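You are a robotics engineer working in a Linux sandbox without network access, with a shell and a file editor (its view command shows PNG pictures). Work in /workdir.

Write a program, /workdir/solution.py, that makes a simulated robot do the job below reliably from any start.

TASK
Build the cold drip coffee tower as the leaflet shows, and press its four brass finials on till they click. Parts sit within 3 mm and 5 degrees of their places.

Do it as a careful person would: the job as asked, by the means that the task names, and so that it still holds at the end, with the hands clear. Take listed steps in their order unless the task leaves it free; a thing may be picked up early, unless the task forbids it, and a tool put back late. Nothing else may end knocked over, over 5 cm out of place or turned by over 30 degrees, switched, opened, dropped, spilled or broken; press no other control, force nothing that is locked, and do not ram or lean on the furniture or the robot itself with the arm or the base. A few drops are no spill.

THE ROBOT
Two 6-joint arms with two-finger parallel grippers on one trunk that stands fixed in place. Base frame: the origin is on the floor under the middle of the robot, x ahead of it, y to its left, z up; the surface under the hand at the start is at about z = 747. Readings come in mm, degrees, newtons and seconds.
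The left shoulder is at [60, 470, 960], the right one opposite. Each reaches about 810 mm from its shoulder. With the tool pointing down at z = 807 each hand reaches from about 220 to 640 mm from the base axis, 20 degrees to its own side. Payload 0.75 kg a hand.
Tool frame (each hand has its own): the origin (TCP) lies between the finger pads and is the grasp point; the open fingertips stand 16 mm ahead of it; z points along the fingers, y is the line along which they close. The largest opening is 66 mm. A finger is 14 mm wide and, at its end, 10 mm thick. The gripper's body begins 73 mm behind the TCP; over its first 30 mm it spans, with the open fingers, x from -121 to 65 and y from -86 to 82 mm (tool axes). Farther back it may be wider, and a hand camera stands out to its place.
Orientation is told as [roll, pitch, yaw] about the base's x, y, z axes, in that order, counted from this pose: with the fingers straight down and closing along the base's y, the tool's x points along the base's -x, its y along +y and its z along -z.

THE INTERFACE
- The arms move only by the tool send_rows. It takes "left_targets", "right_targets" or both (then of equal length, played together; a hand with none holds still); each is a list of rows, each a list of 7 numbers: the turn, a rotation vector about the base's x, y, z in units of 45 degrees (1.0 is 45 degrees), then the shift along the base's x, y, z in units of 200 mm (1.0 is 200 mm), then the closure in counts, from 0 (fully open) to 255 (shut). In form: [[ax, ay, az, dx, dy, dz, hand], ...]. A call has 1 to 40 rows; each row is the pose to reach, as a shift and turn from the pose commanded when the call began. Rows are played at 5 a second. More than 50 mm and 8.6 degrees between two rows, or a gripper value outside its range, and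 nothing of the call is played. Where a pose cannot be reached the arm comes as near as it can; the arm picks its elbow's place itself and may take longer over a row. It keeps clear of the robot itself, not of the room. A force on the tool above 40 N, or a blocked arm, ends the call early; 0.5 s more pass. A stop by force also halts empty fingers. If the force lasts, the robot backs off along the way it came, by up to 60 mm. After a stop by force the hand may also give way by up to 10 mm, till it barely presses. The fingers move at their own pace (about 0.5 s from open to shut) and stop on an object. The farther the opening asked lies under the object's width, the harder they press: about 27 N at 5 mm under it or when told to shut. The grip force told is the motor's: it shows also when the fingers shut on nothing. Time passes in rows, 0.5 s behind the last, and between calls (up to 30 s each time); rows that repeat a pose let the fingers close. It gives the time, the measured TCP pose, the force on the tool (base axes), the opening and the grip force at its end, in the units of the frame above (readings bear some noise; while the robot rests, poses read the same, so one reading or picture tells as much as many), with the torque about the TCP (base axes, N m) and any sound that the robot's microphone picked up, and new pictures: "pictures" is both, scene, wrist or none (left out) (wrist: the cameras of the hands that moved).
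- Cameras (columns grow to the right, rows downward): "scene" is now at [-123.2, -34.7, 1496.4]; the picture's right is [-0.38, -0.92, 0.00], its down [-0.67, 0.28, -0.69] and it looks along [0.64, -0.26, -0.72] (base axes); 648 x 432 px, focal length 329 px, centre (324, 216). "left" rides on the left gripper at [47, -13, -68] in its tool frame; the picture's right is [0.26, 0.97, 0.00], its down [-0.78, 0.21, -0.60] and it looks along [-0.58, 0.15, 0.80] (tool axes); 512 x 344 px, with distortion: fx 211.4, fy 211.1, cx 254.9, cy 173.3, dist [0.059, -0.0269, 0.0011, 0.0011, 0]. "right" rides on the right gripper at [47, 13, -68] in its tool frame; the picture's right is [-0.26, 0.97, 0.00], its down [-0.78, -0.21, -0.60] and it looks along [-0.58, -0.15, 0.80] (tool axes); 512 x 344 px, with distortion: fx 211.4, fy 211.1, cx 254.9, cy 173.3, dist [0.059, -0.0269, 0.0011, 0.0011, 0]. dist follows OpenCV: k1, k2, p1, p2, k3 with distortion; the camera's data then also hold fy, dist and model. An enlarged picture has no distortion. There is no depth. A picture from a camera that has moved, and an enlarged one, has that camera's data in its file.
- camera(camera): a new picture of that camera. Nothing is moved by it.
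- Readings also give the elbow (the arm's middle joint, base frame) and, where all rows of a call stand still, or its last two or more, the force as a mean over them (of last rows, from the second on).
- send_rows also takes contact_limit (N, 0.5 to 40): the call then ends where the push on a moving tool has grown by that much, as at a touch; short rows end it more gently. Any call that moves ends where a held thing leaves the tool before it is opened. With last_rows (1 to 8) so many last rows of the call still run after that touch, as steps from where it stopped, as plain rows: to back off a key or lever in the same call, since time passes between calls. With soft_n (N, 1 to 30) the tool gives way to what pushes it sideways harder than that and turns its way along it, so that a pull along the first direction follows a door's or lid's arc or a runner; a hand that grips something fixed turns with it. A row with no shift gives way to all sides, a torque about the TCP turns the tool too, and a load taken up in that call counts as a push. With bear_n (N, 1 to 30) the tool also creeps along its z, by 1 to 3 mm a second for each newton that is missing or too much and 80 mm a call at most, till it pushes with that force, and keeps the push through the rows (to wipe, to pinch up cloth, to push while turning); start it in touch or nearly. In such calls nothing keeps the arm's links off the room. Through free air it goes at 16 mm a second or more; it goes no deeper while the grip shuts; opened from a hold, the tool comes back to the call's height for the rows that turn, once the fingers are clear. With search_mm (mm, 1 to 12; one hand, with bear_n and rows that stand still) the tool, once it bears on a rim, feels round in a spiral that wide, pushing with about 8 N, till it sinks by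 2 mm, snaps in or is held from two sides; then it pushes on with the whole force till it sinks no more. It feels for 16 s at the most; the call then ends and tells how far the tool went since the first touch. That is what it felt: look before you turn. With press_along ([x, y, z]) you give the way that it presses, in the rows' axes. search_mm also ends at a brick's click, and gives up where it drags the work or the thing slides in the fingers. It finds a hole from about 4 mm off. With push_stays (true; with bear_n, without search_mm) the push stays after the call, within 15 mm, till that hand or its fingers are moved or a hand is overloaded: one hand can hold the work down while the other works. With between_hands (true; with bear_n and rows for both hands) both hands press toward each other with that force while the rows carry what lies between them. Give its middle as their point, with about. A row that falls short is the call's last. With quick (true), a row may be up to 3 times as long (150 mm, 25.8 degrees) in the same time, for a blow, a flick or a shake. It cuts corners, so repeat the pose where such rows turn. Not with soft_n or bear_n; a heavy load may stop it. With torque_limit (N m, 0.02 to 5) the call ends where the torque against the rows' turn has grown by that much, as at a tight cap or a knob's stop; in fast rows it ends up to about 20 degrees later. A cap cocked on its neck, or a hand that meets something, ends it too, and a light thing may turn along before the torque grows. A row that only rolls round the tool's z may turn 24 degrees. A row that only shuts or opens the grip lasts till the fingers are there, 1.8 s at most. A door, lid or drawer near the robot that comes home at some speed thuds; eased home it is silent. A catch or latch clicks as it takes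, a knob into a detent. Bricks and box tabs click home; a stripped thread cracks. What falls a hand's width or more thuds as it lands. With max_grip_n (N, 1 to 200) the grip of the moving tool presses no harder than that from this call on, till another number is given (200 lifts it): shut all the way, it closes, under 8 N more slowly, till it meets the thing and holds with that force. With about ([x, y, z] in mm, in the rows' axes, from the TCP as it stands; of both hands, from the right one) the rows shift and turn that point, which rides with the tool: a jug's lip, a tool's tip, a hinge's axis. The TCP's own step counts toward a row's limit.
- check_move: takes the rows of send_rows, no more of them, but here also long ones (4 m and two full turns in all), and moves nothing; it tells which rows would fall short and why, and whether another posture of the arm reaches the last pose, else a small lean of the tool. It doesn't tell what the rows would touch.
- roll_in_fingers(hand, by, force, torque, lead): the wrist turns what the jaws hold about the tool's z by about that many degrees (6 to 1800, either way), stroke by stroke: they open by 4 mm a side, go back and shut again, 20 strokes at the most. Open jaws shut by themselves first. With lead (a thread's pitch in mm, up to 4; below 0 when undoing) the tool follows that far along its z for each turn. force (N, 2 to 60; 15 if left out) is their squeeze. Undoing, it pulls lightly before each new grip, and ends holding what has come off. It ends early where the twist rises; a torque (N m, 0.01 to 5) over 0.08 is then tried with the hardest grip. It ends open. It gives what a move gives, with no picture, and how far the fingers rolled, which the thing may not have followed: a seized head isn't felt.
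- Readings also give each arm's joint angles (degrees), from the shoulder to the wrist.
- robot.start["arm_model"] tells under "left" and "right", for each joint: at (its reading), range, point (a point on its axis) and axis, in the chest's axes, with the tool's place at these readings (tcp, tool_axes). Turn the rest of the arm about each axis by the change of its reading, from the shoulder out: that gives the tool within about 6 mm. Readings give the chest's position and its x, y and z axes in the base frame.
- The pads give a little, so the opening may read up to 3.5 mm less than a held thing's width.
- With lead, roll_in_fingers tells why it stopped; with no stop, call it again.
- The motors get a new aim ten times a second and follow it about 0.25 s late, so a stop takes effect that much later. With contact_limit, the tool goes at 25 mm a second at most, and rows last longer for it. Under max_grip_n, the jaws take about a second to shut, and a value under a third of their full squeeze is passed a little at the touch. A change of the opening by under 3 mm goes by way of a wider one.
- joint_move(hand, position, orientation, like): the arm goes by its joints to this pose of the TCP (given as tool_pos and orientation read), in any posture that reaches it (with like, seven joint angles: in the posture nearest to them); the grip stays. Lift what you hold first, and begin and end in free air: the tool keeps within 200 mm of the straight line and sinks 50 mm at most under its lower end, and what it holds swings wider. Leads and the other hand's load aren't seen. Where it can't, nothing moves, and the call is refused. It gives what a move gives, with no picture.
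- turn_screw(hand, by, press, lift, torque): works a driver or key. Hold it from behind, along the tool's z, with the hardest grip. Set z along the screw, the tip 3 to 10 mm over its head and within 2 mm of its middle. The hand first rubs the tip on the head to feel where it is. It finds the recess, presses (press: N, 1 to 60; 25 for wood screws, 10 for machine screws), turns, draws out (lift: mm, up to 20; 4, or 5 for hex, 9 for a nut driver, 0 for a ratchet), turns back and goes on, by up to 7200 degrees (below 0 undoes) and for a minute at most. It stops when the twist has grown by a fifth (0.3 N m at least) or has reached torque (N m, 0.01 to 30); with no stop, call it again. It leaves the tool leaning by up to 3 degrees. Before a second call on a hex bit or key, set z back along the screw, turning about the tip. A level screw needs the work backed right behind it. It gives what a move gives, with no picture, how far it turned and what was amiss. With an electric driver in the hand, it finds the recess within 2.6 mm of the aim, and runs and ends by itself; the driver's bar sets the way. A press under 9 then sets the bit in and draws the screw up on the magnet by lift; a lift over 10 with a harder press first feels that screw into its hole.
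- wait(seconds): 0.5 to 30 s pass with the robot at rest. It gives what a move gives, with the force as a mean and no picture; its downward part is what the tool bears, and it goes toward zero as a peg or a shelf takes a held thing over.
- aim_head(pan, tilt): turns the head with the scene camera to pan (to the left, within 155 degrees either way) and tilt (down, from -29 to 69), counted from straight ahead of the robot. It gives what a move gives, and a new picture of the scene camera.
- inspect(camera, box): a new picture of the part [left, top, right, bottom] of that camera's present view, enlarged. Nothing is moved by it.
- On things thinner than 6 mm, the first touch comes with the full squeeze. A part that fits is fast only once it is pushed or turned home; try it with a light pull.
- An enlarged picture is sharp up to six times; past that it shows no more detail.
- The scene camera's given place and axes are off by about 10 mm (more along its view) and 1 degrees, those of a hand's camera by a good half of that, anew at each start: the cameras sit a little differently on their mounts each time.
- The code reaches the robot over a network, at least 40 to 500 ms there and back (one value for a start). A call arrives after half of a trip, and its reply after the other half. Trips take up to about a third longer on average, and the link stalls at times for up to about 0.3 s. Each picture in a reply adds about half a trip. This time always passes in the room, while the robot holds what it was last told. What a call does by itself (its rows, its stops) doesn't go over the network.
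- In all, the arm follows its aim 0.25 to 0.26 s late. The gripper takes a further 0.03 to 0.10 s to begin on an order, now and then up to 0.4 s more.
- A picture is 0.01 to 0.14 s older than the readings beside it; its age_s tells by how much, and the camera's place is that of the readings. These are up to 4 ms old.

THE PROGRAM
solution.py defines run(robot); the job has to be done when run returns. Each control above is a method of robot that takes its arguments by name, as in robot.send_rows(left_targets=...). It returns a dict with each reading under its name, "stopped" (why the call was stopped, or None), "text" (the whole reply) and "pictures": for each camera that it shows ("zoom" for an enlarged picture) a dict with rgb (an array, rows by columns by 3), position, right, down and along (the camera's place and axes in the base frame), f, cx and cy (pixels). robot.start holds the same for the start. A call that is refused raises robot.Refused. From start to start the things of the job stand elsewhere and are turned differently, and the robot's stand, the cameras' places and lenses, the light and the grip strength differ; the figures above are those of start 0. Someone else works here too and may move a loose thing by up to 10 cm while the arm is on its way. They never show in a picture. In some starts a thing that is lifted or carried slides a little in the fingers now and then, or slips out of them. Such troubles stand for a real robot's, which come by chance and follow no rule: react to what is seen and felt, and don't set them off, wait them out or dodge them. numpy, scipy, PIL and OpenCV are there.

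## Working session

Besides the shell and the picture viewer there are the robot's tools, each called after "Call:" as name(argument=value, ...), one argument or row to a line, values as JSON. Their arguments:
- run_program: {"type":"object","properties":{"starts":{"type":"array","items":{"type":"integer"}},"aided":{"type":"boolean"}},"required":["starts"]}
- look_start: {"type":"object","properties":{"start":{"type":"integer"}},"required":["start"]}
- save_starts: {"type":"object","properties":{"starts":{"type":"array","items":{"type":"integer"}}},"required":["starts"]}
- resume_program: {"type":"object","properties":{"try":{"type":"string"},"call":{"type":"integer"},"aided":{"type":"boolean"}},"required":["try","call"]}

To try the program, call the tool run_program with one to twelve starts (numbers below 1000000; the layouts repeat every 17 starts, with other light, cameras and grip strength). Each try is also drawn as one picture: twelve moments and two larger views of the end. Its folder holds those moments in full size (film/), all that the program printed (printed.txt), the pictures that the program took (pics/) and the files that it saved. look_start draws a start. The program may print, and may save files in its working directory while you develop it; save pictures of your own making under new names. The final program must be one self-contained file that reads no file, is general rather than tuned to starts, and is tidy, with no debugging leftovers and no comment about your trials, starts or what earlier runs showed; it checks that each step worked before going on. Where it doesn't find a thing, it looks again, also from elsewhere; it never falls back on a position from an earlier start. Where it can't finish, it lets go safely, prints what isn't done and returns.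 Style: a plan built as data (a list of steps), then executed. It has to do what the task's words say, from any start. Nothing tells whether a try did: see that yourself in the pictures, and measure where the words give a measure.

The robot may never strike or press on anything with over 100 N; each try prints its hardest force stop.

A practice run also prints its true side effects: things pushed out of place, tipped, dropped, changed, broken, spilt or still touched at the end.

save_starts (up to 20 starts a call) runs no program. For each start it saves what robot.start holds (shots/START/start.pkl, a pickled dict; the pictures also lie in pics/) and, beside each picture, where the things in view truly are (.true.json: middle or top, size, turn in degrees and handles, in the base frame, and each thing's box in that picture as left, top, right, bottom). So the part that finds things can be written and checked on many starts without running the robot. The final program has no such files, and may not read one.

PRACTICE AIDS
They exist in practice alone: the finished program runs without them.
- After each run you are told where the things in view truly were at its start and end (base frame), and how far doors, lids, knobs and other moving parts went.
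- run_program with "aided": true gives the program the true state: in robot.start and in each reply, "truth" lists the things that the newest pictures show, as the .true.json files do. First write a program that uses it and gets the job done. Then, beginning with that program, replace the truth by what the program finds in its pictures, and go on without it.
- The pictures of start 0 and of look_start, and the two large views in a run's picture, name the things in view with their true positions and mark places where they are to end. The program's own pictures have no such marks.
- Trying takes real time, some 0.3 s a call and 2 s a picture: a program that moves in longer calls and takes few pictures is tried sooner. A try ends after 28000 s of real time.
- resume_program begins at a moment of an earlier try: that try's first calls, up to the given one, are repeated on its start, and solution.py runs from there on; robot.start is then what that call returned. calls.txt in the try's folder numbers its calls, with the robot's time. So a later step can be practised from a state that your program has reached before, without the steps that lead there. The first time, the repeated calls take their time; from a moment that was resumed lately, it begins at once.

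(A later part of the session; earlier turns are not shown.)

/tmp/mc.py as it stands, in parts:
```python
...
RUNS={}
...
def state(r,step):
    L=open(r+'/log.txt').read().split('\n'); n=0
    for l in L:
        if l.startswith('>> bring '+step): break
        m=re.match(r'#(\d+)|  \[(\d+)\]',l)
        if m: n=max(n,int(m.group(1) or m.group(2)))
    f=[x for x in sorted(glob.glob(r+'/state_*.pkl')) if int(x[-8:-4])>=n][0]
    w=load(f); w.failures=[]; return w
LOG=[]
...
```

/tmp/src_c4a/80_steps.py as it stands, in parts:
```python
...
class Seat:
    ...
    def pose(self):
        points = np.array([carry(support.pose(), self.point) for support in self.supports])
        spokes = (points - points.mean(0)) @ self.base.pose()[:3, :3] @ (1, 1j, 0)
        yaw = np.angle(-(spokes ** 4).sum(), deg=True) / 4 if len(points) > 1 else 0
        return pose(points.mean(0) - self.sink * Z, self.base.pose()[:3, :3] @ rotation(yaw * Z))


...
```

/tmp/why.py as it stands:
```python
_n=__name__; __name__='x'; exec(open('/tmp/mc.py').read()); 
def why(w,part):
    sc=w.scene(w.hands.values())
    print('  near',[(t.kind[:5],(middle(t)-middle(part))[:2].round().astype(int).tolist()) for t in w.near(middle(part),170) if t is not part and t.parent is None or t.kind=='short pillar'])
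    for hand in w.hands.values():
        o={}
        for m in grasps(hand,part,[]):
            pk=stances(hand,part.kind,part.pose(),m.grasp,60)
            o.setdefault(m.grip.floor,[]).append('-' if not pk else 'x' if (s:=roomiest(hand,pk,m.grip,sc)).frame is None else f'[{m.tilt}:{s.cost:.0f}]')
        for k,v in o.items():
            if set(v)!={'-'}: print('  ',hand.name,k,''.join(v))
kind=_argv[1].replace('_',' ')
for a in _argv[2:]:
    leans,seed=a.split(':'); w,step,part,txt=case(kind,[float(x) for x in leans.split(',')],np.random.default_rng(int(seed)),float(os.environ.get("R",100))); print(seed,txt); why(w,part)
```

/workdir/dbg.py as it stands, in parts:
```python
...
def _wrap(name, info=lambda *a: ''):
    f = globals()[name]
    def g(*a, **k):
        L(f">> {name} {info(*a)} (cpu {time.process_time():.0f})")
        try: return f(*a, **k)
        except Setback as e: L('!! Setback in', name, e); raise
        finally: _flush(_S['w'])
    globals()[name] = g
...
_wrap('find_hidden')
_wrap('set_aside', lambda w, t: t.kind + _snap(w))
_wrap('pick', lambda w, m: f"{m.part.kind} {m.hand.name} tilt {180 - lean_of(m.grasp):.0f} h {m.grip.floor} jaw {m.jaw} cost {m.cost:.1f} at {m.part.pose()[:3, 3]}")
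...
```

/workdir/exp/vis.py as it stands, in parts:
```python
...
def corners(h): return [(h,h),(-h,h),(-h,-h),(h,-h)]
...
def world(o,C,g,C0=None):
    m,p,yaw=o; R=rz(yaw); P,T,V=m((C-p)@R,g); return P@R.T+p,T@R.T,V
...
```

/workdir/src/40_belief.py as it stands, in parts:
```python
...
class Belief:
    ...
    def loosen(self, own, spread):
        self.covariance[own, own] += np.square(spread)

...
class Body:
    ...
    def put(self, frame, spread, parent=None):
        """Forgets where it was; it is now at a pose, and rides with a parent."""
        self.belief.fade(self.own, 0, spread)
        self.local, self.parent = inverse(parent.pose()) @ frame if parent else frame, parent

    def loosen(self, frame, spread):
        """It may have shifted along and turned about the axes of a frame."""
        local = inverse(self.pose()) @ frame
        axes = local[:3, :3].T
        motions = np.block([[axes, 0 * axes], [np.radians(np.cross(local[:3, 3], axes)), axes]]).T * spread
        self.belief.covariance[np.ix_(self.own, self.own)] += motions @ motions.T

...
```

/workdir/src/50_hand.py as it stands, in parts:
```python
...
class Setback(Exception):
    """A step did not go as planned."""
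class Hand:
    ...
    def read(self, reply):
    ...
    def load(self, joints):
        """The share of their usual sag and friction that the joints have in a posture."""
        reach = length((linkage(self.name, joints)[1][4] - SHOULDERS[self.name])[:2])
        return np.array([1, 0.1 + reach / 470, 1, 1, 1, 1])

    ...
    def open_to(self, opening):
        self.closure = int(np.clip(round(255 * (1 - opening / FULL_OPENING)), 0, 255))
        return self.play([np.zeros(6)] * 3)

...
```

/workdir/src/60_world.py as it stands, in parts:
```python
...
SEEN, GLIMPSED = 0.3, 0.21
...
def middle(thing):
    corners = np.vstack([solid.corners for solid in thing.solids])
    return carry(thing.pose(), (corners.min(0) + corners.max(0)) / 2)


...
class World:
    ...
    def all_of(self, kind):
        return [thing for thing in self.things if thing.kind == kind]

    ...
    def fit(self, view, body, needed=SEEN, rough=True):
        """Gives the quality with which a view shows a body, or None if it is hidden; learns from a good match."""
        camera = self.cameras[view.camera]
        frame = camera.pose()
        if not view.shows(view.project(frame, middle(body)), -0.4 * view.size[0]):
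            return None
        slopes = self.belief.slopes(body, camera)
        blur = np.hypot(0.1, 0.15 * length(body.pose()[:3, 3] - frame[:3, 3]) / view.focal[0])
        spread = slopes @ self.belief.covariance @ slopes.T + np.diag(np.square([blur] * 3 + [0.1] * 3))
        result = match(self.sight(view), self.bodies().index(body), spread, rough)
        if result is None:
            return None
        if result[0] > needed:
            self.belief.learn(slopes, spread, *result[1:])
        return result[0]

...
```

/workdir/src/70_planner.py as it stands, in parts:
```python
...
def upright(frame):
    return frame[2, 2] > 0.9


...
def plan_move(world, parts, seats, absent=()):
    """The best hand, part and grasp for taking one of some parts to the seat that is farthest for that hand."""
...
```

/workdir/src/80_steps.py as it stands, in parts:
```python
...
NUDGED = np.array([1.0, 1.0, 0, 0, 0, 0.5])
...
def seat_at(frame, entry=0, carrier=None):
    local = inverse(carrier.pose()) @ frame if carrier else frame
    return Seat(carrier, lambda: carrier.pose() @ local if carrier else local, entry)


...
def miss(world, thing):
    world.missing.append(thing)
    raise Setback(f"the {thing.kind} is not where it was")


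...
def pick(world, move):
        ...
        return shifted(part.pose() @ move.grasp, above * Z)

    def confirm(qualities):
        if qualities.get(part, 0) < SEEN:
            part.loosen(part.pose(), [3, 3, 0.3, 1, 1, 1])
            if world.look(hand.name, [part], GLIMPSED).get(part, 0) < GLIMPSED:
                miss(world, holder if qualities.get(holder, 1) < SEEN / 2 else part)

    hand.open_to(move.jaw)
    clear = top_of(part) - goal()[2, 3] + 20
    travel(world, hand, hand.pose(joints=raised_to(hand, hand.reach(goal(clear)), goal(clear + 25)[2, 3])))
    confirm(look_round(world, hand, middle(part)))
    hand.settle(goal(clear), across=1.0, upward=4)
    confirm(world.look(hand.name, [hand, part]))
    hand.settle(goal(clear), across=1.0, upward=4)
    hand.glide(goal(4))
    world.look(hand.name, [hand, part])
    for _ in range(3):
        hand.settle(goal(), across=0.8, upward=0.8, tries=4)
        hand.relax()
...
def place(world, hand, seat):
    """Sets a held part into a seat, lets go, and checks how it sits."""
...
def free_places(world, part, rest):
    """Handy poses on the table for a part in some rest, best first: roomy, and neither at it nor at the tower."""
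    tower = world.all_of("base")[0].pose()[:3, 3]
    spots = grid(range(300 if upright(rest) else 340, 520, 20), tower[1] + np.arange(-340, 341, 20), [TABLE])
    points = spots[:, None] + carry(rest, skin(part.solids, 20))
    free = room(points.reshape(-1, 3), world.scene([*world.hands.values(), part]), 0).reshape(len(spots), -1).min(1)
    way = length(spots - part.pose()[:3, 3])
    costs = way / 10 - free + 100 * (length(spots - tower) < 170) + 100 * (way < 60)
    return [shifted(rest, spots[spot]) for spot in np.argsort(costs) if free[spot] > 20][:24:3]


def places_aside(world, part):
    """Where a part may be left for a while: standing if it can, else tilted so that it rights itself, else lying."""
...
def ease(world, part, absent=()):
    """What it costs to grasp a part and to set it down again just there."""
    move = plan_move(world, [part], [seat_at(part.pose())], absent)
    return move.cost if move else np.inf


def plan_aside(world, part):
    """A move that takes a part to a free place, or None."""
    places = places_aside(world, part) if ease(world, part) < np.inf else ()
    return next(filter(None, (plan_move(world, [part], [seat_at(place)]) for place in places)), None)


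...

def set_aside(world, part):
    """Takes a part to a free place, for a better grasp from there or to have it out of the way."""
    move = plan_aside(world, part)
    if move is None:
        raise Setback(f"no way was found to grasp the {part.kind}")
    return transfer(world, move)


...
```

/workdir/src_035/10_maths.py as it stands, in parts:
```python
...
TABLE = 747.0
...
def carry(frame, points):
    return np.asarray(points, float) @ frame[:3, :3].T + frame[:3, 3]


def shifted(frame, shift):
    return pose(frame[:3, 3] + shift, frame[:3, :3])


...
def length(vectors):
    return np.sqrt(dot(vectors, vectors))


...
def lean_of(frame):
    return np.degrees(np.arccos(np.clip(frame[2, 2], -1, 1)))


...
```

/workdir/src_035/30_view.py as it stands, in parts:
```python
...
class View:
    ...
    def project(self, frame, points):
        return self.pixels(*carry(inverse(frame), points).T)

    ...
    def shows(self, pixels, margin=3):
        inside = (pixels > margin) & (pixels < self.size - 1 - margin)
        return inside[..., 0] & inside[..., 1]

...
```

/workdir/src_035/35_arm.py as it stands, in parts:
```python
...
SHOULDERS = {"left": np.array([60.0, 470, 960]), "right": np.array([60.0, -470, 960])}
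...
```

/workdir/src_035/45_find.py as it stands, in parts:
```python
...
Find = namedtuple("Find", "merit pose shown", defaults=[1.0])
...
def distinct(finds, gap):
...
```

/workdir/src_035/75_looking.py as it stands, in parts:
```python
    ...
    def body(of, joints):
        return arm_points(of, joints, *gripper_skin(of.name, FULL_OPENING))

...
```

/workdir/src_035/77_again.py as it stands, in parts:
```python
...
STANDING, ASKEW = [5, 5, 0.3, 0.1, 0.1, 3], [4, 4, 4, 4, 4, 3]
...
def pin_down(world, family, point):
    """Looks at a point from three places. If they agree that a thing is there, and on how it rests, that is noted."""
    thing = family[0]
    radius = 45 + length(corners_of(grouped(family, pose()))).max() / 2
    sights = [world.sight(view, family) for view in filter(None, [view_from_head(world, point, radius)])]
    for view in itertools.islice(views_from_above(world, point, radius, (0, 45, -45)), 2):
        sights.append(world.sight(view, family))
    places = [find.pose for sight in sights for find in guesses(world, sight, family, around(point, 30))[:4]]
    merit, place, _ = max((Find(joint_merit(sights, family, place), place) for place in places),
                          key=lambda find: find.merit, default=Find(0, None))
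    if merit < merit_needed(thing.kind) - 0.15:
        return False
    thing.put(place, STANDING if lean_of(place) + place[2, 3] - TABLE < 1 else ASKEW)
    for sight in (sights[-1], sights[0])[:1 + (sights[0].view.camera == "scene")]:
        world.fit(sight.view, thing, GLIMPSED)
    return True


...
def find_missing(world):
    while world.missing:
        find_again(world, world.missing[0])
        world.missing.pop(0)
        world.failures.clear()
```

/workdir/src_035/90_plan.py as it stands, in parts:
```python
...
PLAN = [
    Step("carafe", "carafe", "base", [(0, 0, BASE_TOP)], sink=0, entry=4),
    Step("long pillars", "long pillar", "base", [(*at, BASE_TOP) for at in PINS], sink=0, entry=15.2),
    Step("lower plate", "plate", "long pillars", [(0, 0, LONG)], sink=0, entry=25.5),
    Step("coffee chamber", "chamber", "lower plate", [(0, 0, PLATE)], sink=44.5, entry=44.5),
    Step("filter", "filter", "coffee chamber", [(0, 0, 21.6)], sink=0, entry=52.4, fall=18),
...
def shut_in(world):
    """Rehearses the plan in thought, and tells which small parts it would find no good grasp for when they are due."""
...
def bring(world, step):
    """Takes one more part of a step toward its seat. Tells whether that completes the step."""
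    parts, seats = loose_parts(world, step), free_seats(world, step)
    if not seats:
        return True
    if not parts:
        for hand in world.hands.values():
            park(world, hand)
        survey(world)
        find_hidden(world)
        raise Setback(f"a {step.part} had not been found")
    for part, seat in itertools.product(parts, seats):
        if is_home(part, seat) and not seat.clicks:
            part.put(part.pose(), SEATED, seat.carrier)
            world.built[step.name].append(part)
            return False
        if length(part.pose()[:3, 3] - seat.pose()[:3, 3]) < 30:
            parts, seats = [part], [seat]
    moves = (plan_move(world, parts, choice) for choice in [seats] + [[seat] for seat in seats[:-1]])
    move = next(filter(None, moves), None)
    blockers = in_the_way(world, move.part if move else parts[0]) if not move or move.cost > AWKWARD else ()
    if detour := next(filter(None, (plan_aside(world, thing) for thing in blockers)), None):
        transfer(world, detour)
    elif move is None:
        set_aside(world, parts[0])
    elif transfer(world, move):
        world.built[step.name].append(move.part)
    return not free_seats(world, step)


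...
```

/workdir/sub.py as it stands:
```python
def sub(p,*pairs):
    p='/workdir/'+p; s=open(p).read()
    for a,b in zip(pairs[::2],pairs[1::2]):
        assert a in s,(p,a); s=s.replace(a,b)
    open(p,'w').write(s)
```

View /workdir/pics/ov.jpg

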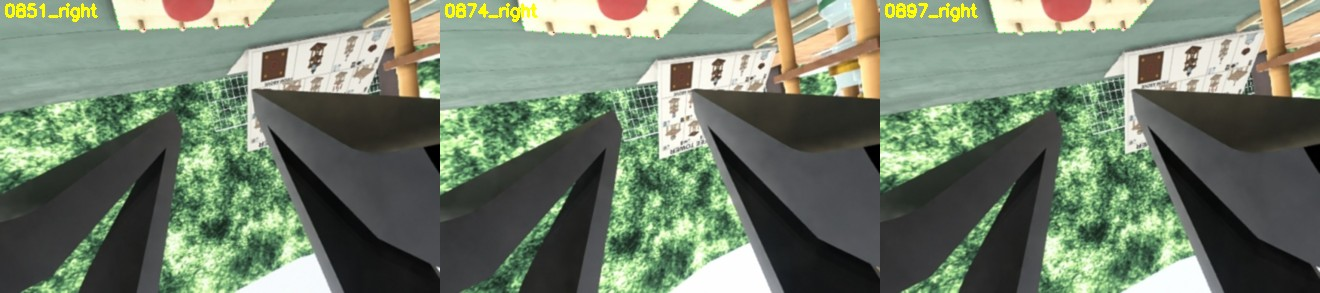

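```bash
cd /workdir; cat > /tmp/e5.py <<'EOF'
exec(open('/workdir/sub.py').read())
sub('src/60_world.py',
"""        if not view.shows(view.project(frame, middle(body)), -0.4 * view.size[0]):
            return None
""",
"""        centres = carry(body.pose(), [solid.corners.mean(0) for solid in body.solids])
        if not view.shows(view.project(frame, centres), -0.4 * view.size[0]).any():
            return None
""")
sub('src/80_steps.py',
"        if qualities.get(part, 0) < SEEN:\n", "        if qualities.get(part, SEEN) < SEEN:\n",
"""        hand.open_to(move.jaw)
        part.loosen(part.pose(), 2 * NUDGED)
        raise Setback(f"the fingers missed the right place on the {part.kind}")
""",
"""        hand.open_to(move.jaw)
        miss(world, part)
""")
sub('src/77_again.py',
"""    thing.put(place, STANDING if lean_of(place) + place[2, 3] - TABLE < 1 else ASKEW)
""",
"""    if length((place - thing.pose())[:3, 3]) > 10:
        thing.parent = None
        world.failures.clear()
    thing.put(place, STANDING if lean_of(place) + place[2, 3] - TABLE < 1 else ASKEW, thing.parent)
""",
"""        world.missing.pop(0)
        world.failures.clear()
""", """        world.missing.pop(0)
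""")
EOF
python3 /tmp/e5.py; cat > /tmp/shift.py <<'EOF'
__name__='x'; exec(open('/tmp/mc.py').read())
dx,dy=float(_argv[1]),float(_argv[2]); lays=[int(x) for x in _argv[3].split(',')] if len(_argv)>3 else sorted(RUNS)
for lay in lays:
    w=load(sorted(glob.glob(RUNS[lay]+'/state_*.pkl'))[0]); w.failures=[]; LOG.clear(); t=time.time()
    for th in w.things:
        if th.parent is None: th.local=shifted(th.local,A([dx,dy,0]))
    res='ok'
    try:
        for part in shut_in(w):
            with contextlib.suppress(Setback): set_aside(w,part)
        for step in PLAN:
            for k in range(9):
                if bring(w,step): break
            else: raise Setback('loop')
    except Setback as e: res=f'FAIL {step.name} {e}'
    worst=sorted(LOG,key=lambda s:-float(s.split('/')[-1].split('>')[0]))[:3]
    print(lay,(dx,dy),w.all_of('base')[0].pose()[:2,3].round(),'rack',w.all_of('rack')[0].pose()[:2,3].round(),res,len(LOG),f'{time.time()-t:.0f}s',*worst,flush=True)
EOF
(timeout 570 python3 /tmp/shift.py 40 0 16,3,2,10,1,4 > /tmp/o1 & timeout 570 python3 /tmp/shift.py 0 60 16,4,6,8,5,1 > /tmp/o2; wait); cat /tmp/o1 /tmp/o2; grep -h "^  search scene" runs/035_start18[2-9]/log.txt | awk '{print substr($3,1,4)}' | tr '\n' ' '
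```

```text
16 (40.0, 0.0) [576.  -2.] rack [ 681. -212.] FAIL finials loop 25 100s car:r35/h30/7>0@[576-2] pla:l46/h2/7>0@[576-2] lon:r58/h97/6>0@[63039]
3 (40.0, 0.0) [473. -31.] rack [ 755. -179.] FAIL long pillars no way was found to grasp the long pillar 4 19s lon:r67/h97/11>0@[521-79] lon:r62/h97/6>0@[42517] lon:r50/h97/5>0@[52117]
2 (40.0, 0.0) [481. -54.] rack [ 728. -246.] ok 20 42s cha:l54/h60/9>0@[481-54] fin:l54/h3/9>0@[540-88] lon:r62/h97/6>0@[446-112]
10 (40.0, 0.0) [483. -17.] rack [ 684. -155.] ok 21 47s lon:r67/h97/8>0@[436-66] fin:l41/h3/7>0@[30023] sho:r54/h57/6>0@[436-66]
1 (40.0, 0.0) [521.  68.] rack [ 663. -173.] ok 20 42s sho:r62/h44/9>0@[549130] lon:r62/h97/8>0@[548130] lid:r50/h15.5/7>0@[52267]
4 (40.0, 0.0) [524.  70.] rack [ 675. -159.] ok 20 38s lon:r58/h97/8>0@[537137] sho:r67/h57/8>0@[537137] sho:r54/h44/6>0@[59158]
16 (0.0, 60.0) [536.  58.] rack [ 641. -152.] ok 20 58s car:r35/h30/10>0@[53658] lon:r62/h97/9>0@[59099] sho:r67/h57/7>0@[59098]
4 (0.0, 60.0) [484. 130.] rack [635. -99.] ok 22 87s sho:r73/h57/15>0@[497197] lon:l67/h97/11>0@[551118] sho:l46/h57/10>0@[551118]
6 (0.0, 60.0) [461. 133.] rack [ 640. -144.] ok 20 74s sho:r67/h36/16>0@[509181] lon:r67/h97/12>0@[509181] lid:r54/h15.5/8>0@[461133]
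8 (0.0, 60.0) [444. 124.] rack [ 622. -198.] ok 20 51s lon:r67/h97/9>0@[479182] fin:l50/h3/8>0@[386159] sho:r67/h44/7>0@[479182]
5 (0.0, 60.0) [431. 124.] rack [624. -65.] ok 20 51s sho:r62/h57/10>0@[442191] sho:l50/h57/7>0@[42157] car:r35/h30/6>0@[431124]
1 (0.0, 60.0) [481. 128.] rack [ 623. -113.] ok 22 132s sho:r73/h36/17>0@[509190] lid:r58/h15.5/8>0@[482127] sho:r54/h44/6>0@[544100]
0.48 0.78 0.68 0.88 0.87 0.73 0.79 0.93 0.78 0.71 0.83 0.77 0.71 0.87 0.91 0.77 0.78 0.95 0.80 0.63 0.84 0.76 0.65 0.87 0.68 0.79 0.80 0.91 0.81 0.61 0.79 0.80 0.68 0.87 0.87 0.77 0.77 0.97 0.78 0.66 0.72 0.70 0.64 0.83 0.87 0.73 0.76 0.89 0.79 0.70 0.78 0.75 0.69 0.82 0.90 0.75 0.77 0.91 0.77 0.53 0.70 0.81 0.65 0.87 0.85 0.55 0.75 0.96 0.80 0.63 0.77 0.84 0.72 0.87 0.80 0.62 0.76 0.95 0.79 0.78 
```

```bash
cd /workdir; sed -i 's/,\*worst,flush=True)/,*(worst if res=="ok" else LOG[-10:]),flush=True)/' /tmp/shift.py; (timeout 570 python3 /tmp/shift.py 40 0 16 > /tmp/o1 & (timeout 270 python3 /tmp/shift.py 20 0 16,3;  timeout 270 python3 /tmp/shift.py -30 -50 0,14) > /tmp/o2; wait); cat /tmp/o1 /tmp/o2
```

```text
16 (40.0, 0.0) [576.  -2.] rack [ 681. -212.] FAIL finials loop 25 140s pla:l46/h2/7>0@[576-2] fin:l46/h3/4>0@[63138] fin:r50/h3/6>0@[53653] fin:l0/h3/2>0@[460338] fin:l0/h3/2>0@[400338] fin:l0/h3/2>0@[460338] fin:l0/h3/2>0@[400338] fin:l0/h3/2>0@[460338] fin:l0/h3/2>0@[400338] fin:l0/h3/2>0@[460338]
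16 (20.0, 0.0) [556.  -2.] rack [ 661. -212.] ok 22 100s fin:r54/h5/13>0@[61138] fin:l54/h5/13>0@[596-56] car:r28/h30/6>0@[556-2]
3 (20.0, 0.0) [453. -31.] rack [ 735. -179.] FAIL long pillars no way was found to grasp the long pillar 4 30s car:r20/h30/4>0@[453-31] lon:r46/h81/3>0@[50117] lon:r50/h81/5>0@[40517] lon:r62/h97/6>0@[501-79]
0 (-30.0, -50.0) [ 383. -169.] rack [ 550. -440.] ok 22 125s pla:l46/h2/8>0@[383-169] fin:r46/h3/6>0@[346-226] car:r0/h30/4>0@[383-169]
14 (-30.0, -50.0) [394. -84.] rack [ 553. -333.] ok 20 108s car:r20/h30/5>0@[394-84] fin:l46/h3/5>0@[419-147] cha:r35/h60/3>0@[395-84]
```

```bash
cd /workdir; cat > /tmp/t3.py <<'EOF'
__name__='x'; exec(open('/tmp/why.py').read().split("kind=_argv")[0])
w=state(RUNS[3],'long'); 
ps=sorted(w.all_of('long pillar'),key=lambda p:p.pose()[1,3]); part=ps[-1]
for p in ps[:-1]: w.things.remove(p)
for dx in (0,10,10,10,10):
    r=w.all_of('rack')[0]; r.local=shifted(r.local,A([dx,0,0]))
    print(part.pose()[:3,3], length((part.pose()[:3,3]-SHOULDERS['right'])[:2])); why(w,part)
print(w.belief.mean[w.hands['right'].own])
EOF
python3 /tmp/t3.py; grep -h ">> pick long" runs/035_start190/log.txt runs/034_start173/log.txt
```

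```text
[ 744.35 -109.82  756.41] 773.3482660926484
  near [('rack', [-32, -72]), ('short', [-52, 4]), ('short', [-55, -46]), ('short', [-59, -96]), ('short', [-63, -145])]
   right 68 -----------x--
   right 81 ----------[62:6][67:11]-x
   right 97 ---------[58:3][62:3][67:4]-[79:7]
   right 60 ----------x-x-
[ 754.35 -109.82  756.41] 782.2113308035371
  near [('rack', [-32, -72]), ('short', [-52, 4]), ('short', [-55, -46]), ('short', [-59, -96]), ('short', [-63, -145])]
   right 97 ----------[62:5][67:5]-[79:8]
[ 764.35 -109.82  756.41] 791.1015051220515
  near [('rack', [-32, -72]), ('short', [-52, 4]), ('short', [-55, -46]), ('short', [-59, -96]), ('short', [-63, -145])]
[ 774.35 -109.82  756.41] 800.0178852846418
  near [('rack', [-32, -72]), ('short', [-52, 4]), ('short', [-55, -46]), ('short', [-59, -96]), ('short', [-63, -145])]
[ 784.35 -109.82  756.41] 808.9596047666689
  near [('rack', [-32, -72]), ('short', [-52, 4]), ('short', [-55, -46]), ('short', [-59, -96]), ('short', [-63, -145])]
[-0.73 -0.23  0.47  0.34  0.83  3.63  1.8   0.17 -0.38 -0.2   0.2  -0.24 -0.05 -0.06 -0.02]
>> pick long pillar right tilt 41 h 81 jaw 33 cost 2.6 at [ 727.9 -253.2  756.7] (cpu 164)
>> pick long pillar right tilt 46 h 81 jaw 33 cost 3.9 at [ 732.  -203.8  756.3] (cpu 176)
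>> pick long pillar right tilt 50 h 81 jaw 33 cost 5.6 at [ 735.8 -154.2  756.1] (cpu 193)
>> pick long pillar right tilt 62 h 97 jaw 35 cost 5.9 at [ 738.8 -103.6  756.1] (cpu 202)
>> pick long pillar right tilt 41 h 81 jaw 33 cost 2.6 at [ 733.1 -259.3  756.4] (cpu 148)
>> pick long pillar right tilt 46 h 81 jaw 33 cost 3.9 at [ 737.1 -210.5  756.3] (cpu 155)
>> pick long pillar right tilt 50 h 81 jaw 33 cost 5.7 at [ 741.1 -161.   756.3] (cpu 162)
>> pick long pillar right tilt 62 h 97 jaw 35 cost 6.0 at [ 745.4 -110.5  756.3] (cpu 172)
```

```bash
cd /workdir; cat > /tmp/e6.py <<'EOF'
exec(open('/workdir/sub.py').read())
sub('src/80_steps.py',
"""    return [shifted(rest, spots[spot]) for spot in np.argsort(costs) if free[spot] > 20][:24:3]
""",
"""    finds = [Find(-cost, shifted(rest, spot)) for cost, spot in zip(costs[free > 20], spots[free > 20])]
    return [find.pose for find in distinct(finds, 65)[:18]]
""",
'''def plan_aside(world, part):
    """A move that takes a part to a free place, or None."""
    places = places_aside(world, part) if ease(world, part) < np.inf else ()
    return next(filter(None, (plan_move(world, [part], [seat_at(place)]) for place in places)), None)
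''',
'''def plan_aside(world, part, seats=()):
    """A move that takes a part to a free place, if possible to one from which some seats can be reached; or None."""
    first, imagined = None, copy.copy(part)
    for place in places_aside(world, part) if ease(world, part) < np.inf else ():
        if move := plan_move(world, [part], [seat_at(place)]):
            first, imagined.pose = first or move, move.seat.pose
            if not seats or not upright(place) or plan_move(world, [imagined], seats, [part]):
                return first if not upright(place) else move
    return first
''',
'''def set_aside(world, part):''', '''def set_aside(world, part, seats=()):''',
"    move = plan_aside(world, part)\n", "    move = plan_aside(world, part, seats)\n")
sub('src/80_steps.py', '''            if not seats or not upright(place) or plan_move(world, [imagined], seats, [part]):
                return first if not upright(place) else move
''', '''            if not seats or not upright(place):
                break
            if plan_move(world, [imagined], seats, [part]):
                return move
''')
sub('src/90_plan.py', "        set_aside(world, parts[0])", "        set_aside(world, parts[0], seats[:1])")
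sub('dbg.py', "_wrap('set_aside', lambda w, t:", "_wrap('set_aside', lambda w, t, *a:")
EOF
python3 /tmp/e6.py; (timeout 570 python3 /tmp/shift.py 40 0 16 > /tmp/o1 & (timeout 500 python3 /tmp/mc.py chamber 78,180 7 300 125) > /tmp/o2; wait); cat /tmp/o1 /tmp/o2
```

```text
16 (40.0, 0.0) [576.  -2.] rack [ 681. -212.] ok 24 92s car:r35/h30/7>0@[576-2] pla:l46/h2/7>0@[576-2] lid:l58/h15.5/7>0@[576-2]
300 ok L0 lean180.0 at[ 522 -212] yaw91 r529 272s cha:r152/h33/4>180@[340-417] cha:r137/h33/9>78@[327-473] cha:r70/h60/4>0@[413-117]
301 ok L5 lean78.0 at[ 585 -254] yaw334 r568 3s cha:r70/h60/4>0@[43062]
302 ok L16 lean180.0 at[ 527 -491] yaw200 r467 73s cha:r112/h33/11>78@[487-319] cha:r46/h60/3>0@[536-3]
303 ok L8 lean78.0 at[ 657 -105] yaw157 r700 34s sho:r20/h57/3>0@[380-175] cha:r70/h60/11>0@[44464]
304 ok L16 lean180.0 at[ 618 -413] yaw226 r561 45s cha:r112/h33/11>78@[487-319] cha:r46/h60/3>0@[536-3]
305 ok L7 lean180.0 at[ 433 -489] yaw198 r373 53s cha:r112/h33/8>78@[347-384] cha:r54/h60/4>0@[428-8]
306 ok L16 lean78.0 at[ 545 -323] yaw309 r507 1s cha:r46/h60/3>0@[536-3]
ok 7
```

```bash
cd /workdir; ls; wc -l src/*; cat build.sh; diff -rq src src_035
```

```text
__pycache__
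build.sh
dbg.py
dev.py
drop.py
exp
mont.py
ov.py
pics
res.sh
runs
shots
solution.py
src
src_026
src_030
src_035
start0
sub.py
   85 src/10_maths.py
  197 src/20_shapes.py
  139 src/30_view.py
   51 src/35_arm.py
  148 src/40_belief.py
   94 src/45_find.py
  197 src/50_hand.py
  138 src/60_world.py
   79 src/65_survey.py
  206 src/70_planner.py
  118 src/75_looking.py
  126 src/77_again.py
  313 src/80_steps.py
  138 src/90_plan.py
 2029 total
#!/bin/bash
# build.sh [extra files]: dev build; build.sh final: clean build
cd /workdir
if [ "$1" = final ]; then cat src/[0-9]*.py > solution.py; else cat src/[0-9]*.py dbg.py "$@" > solution.py; fi
python3 -m py_compile solution.py && wc -l solution.py
Files src/60_world.py and src_035/60_world.py differ
Files src/77_again.py and src_035/77_again.py differ
Files src/80_steps.py and src_035/80_steps.py differ
Files src/90_plan.py and src_035/90_plan.py differ
```

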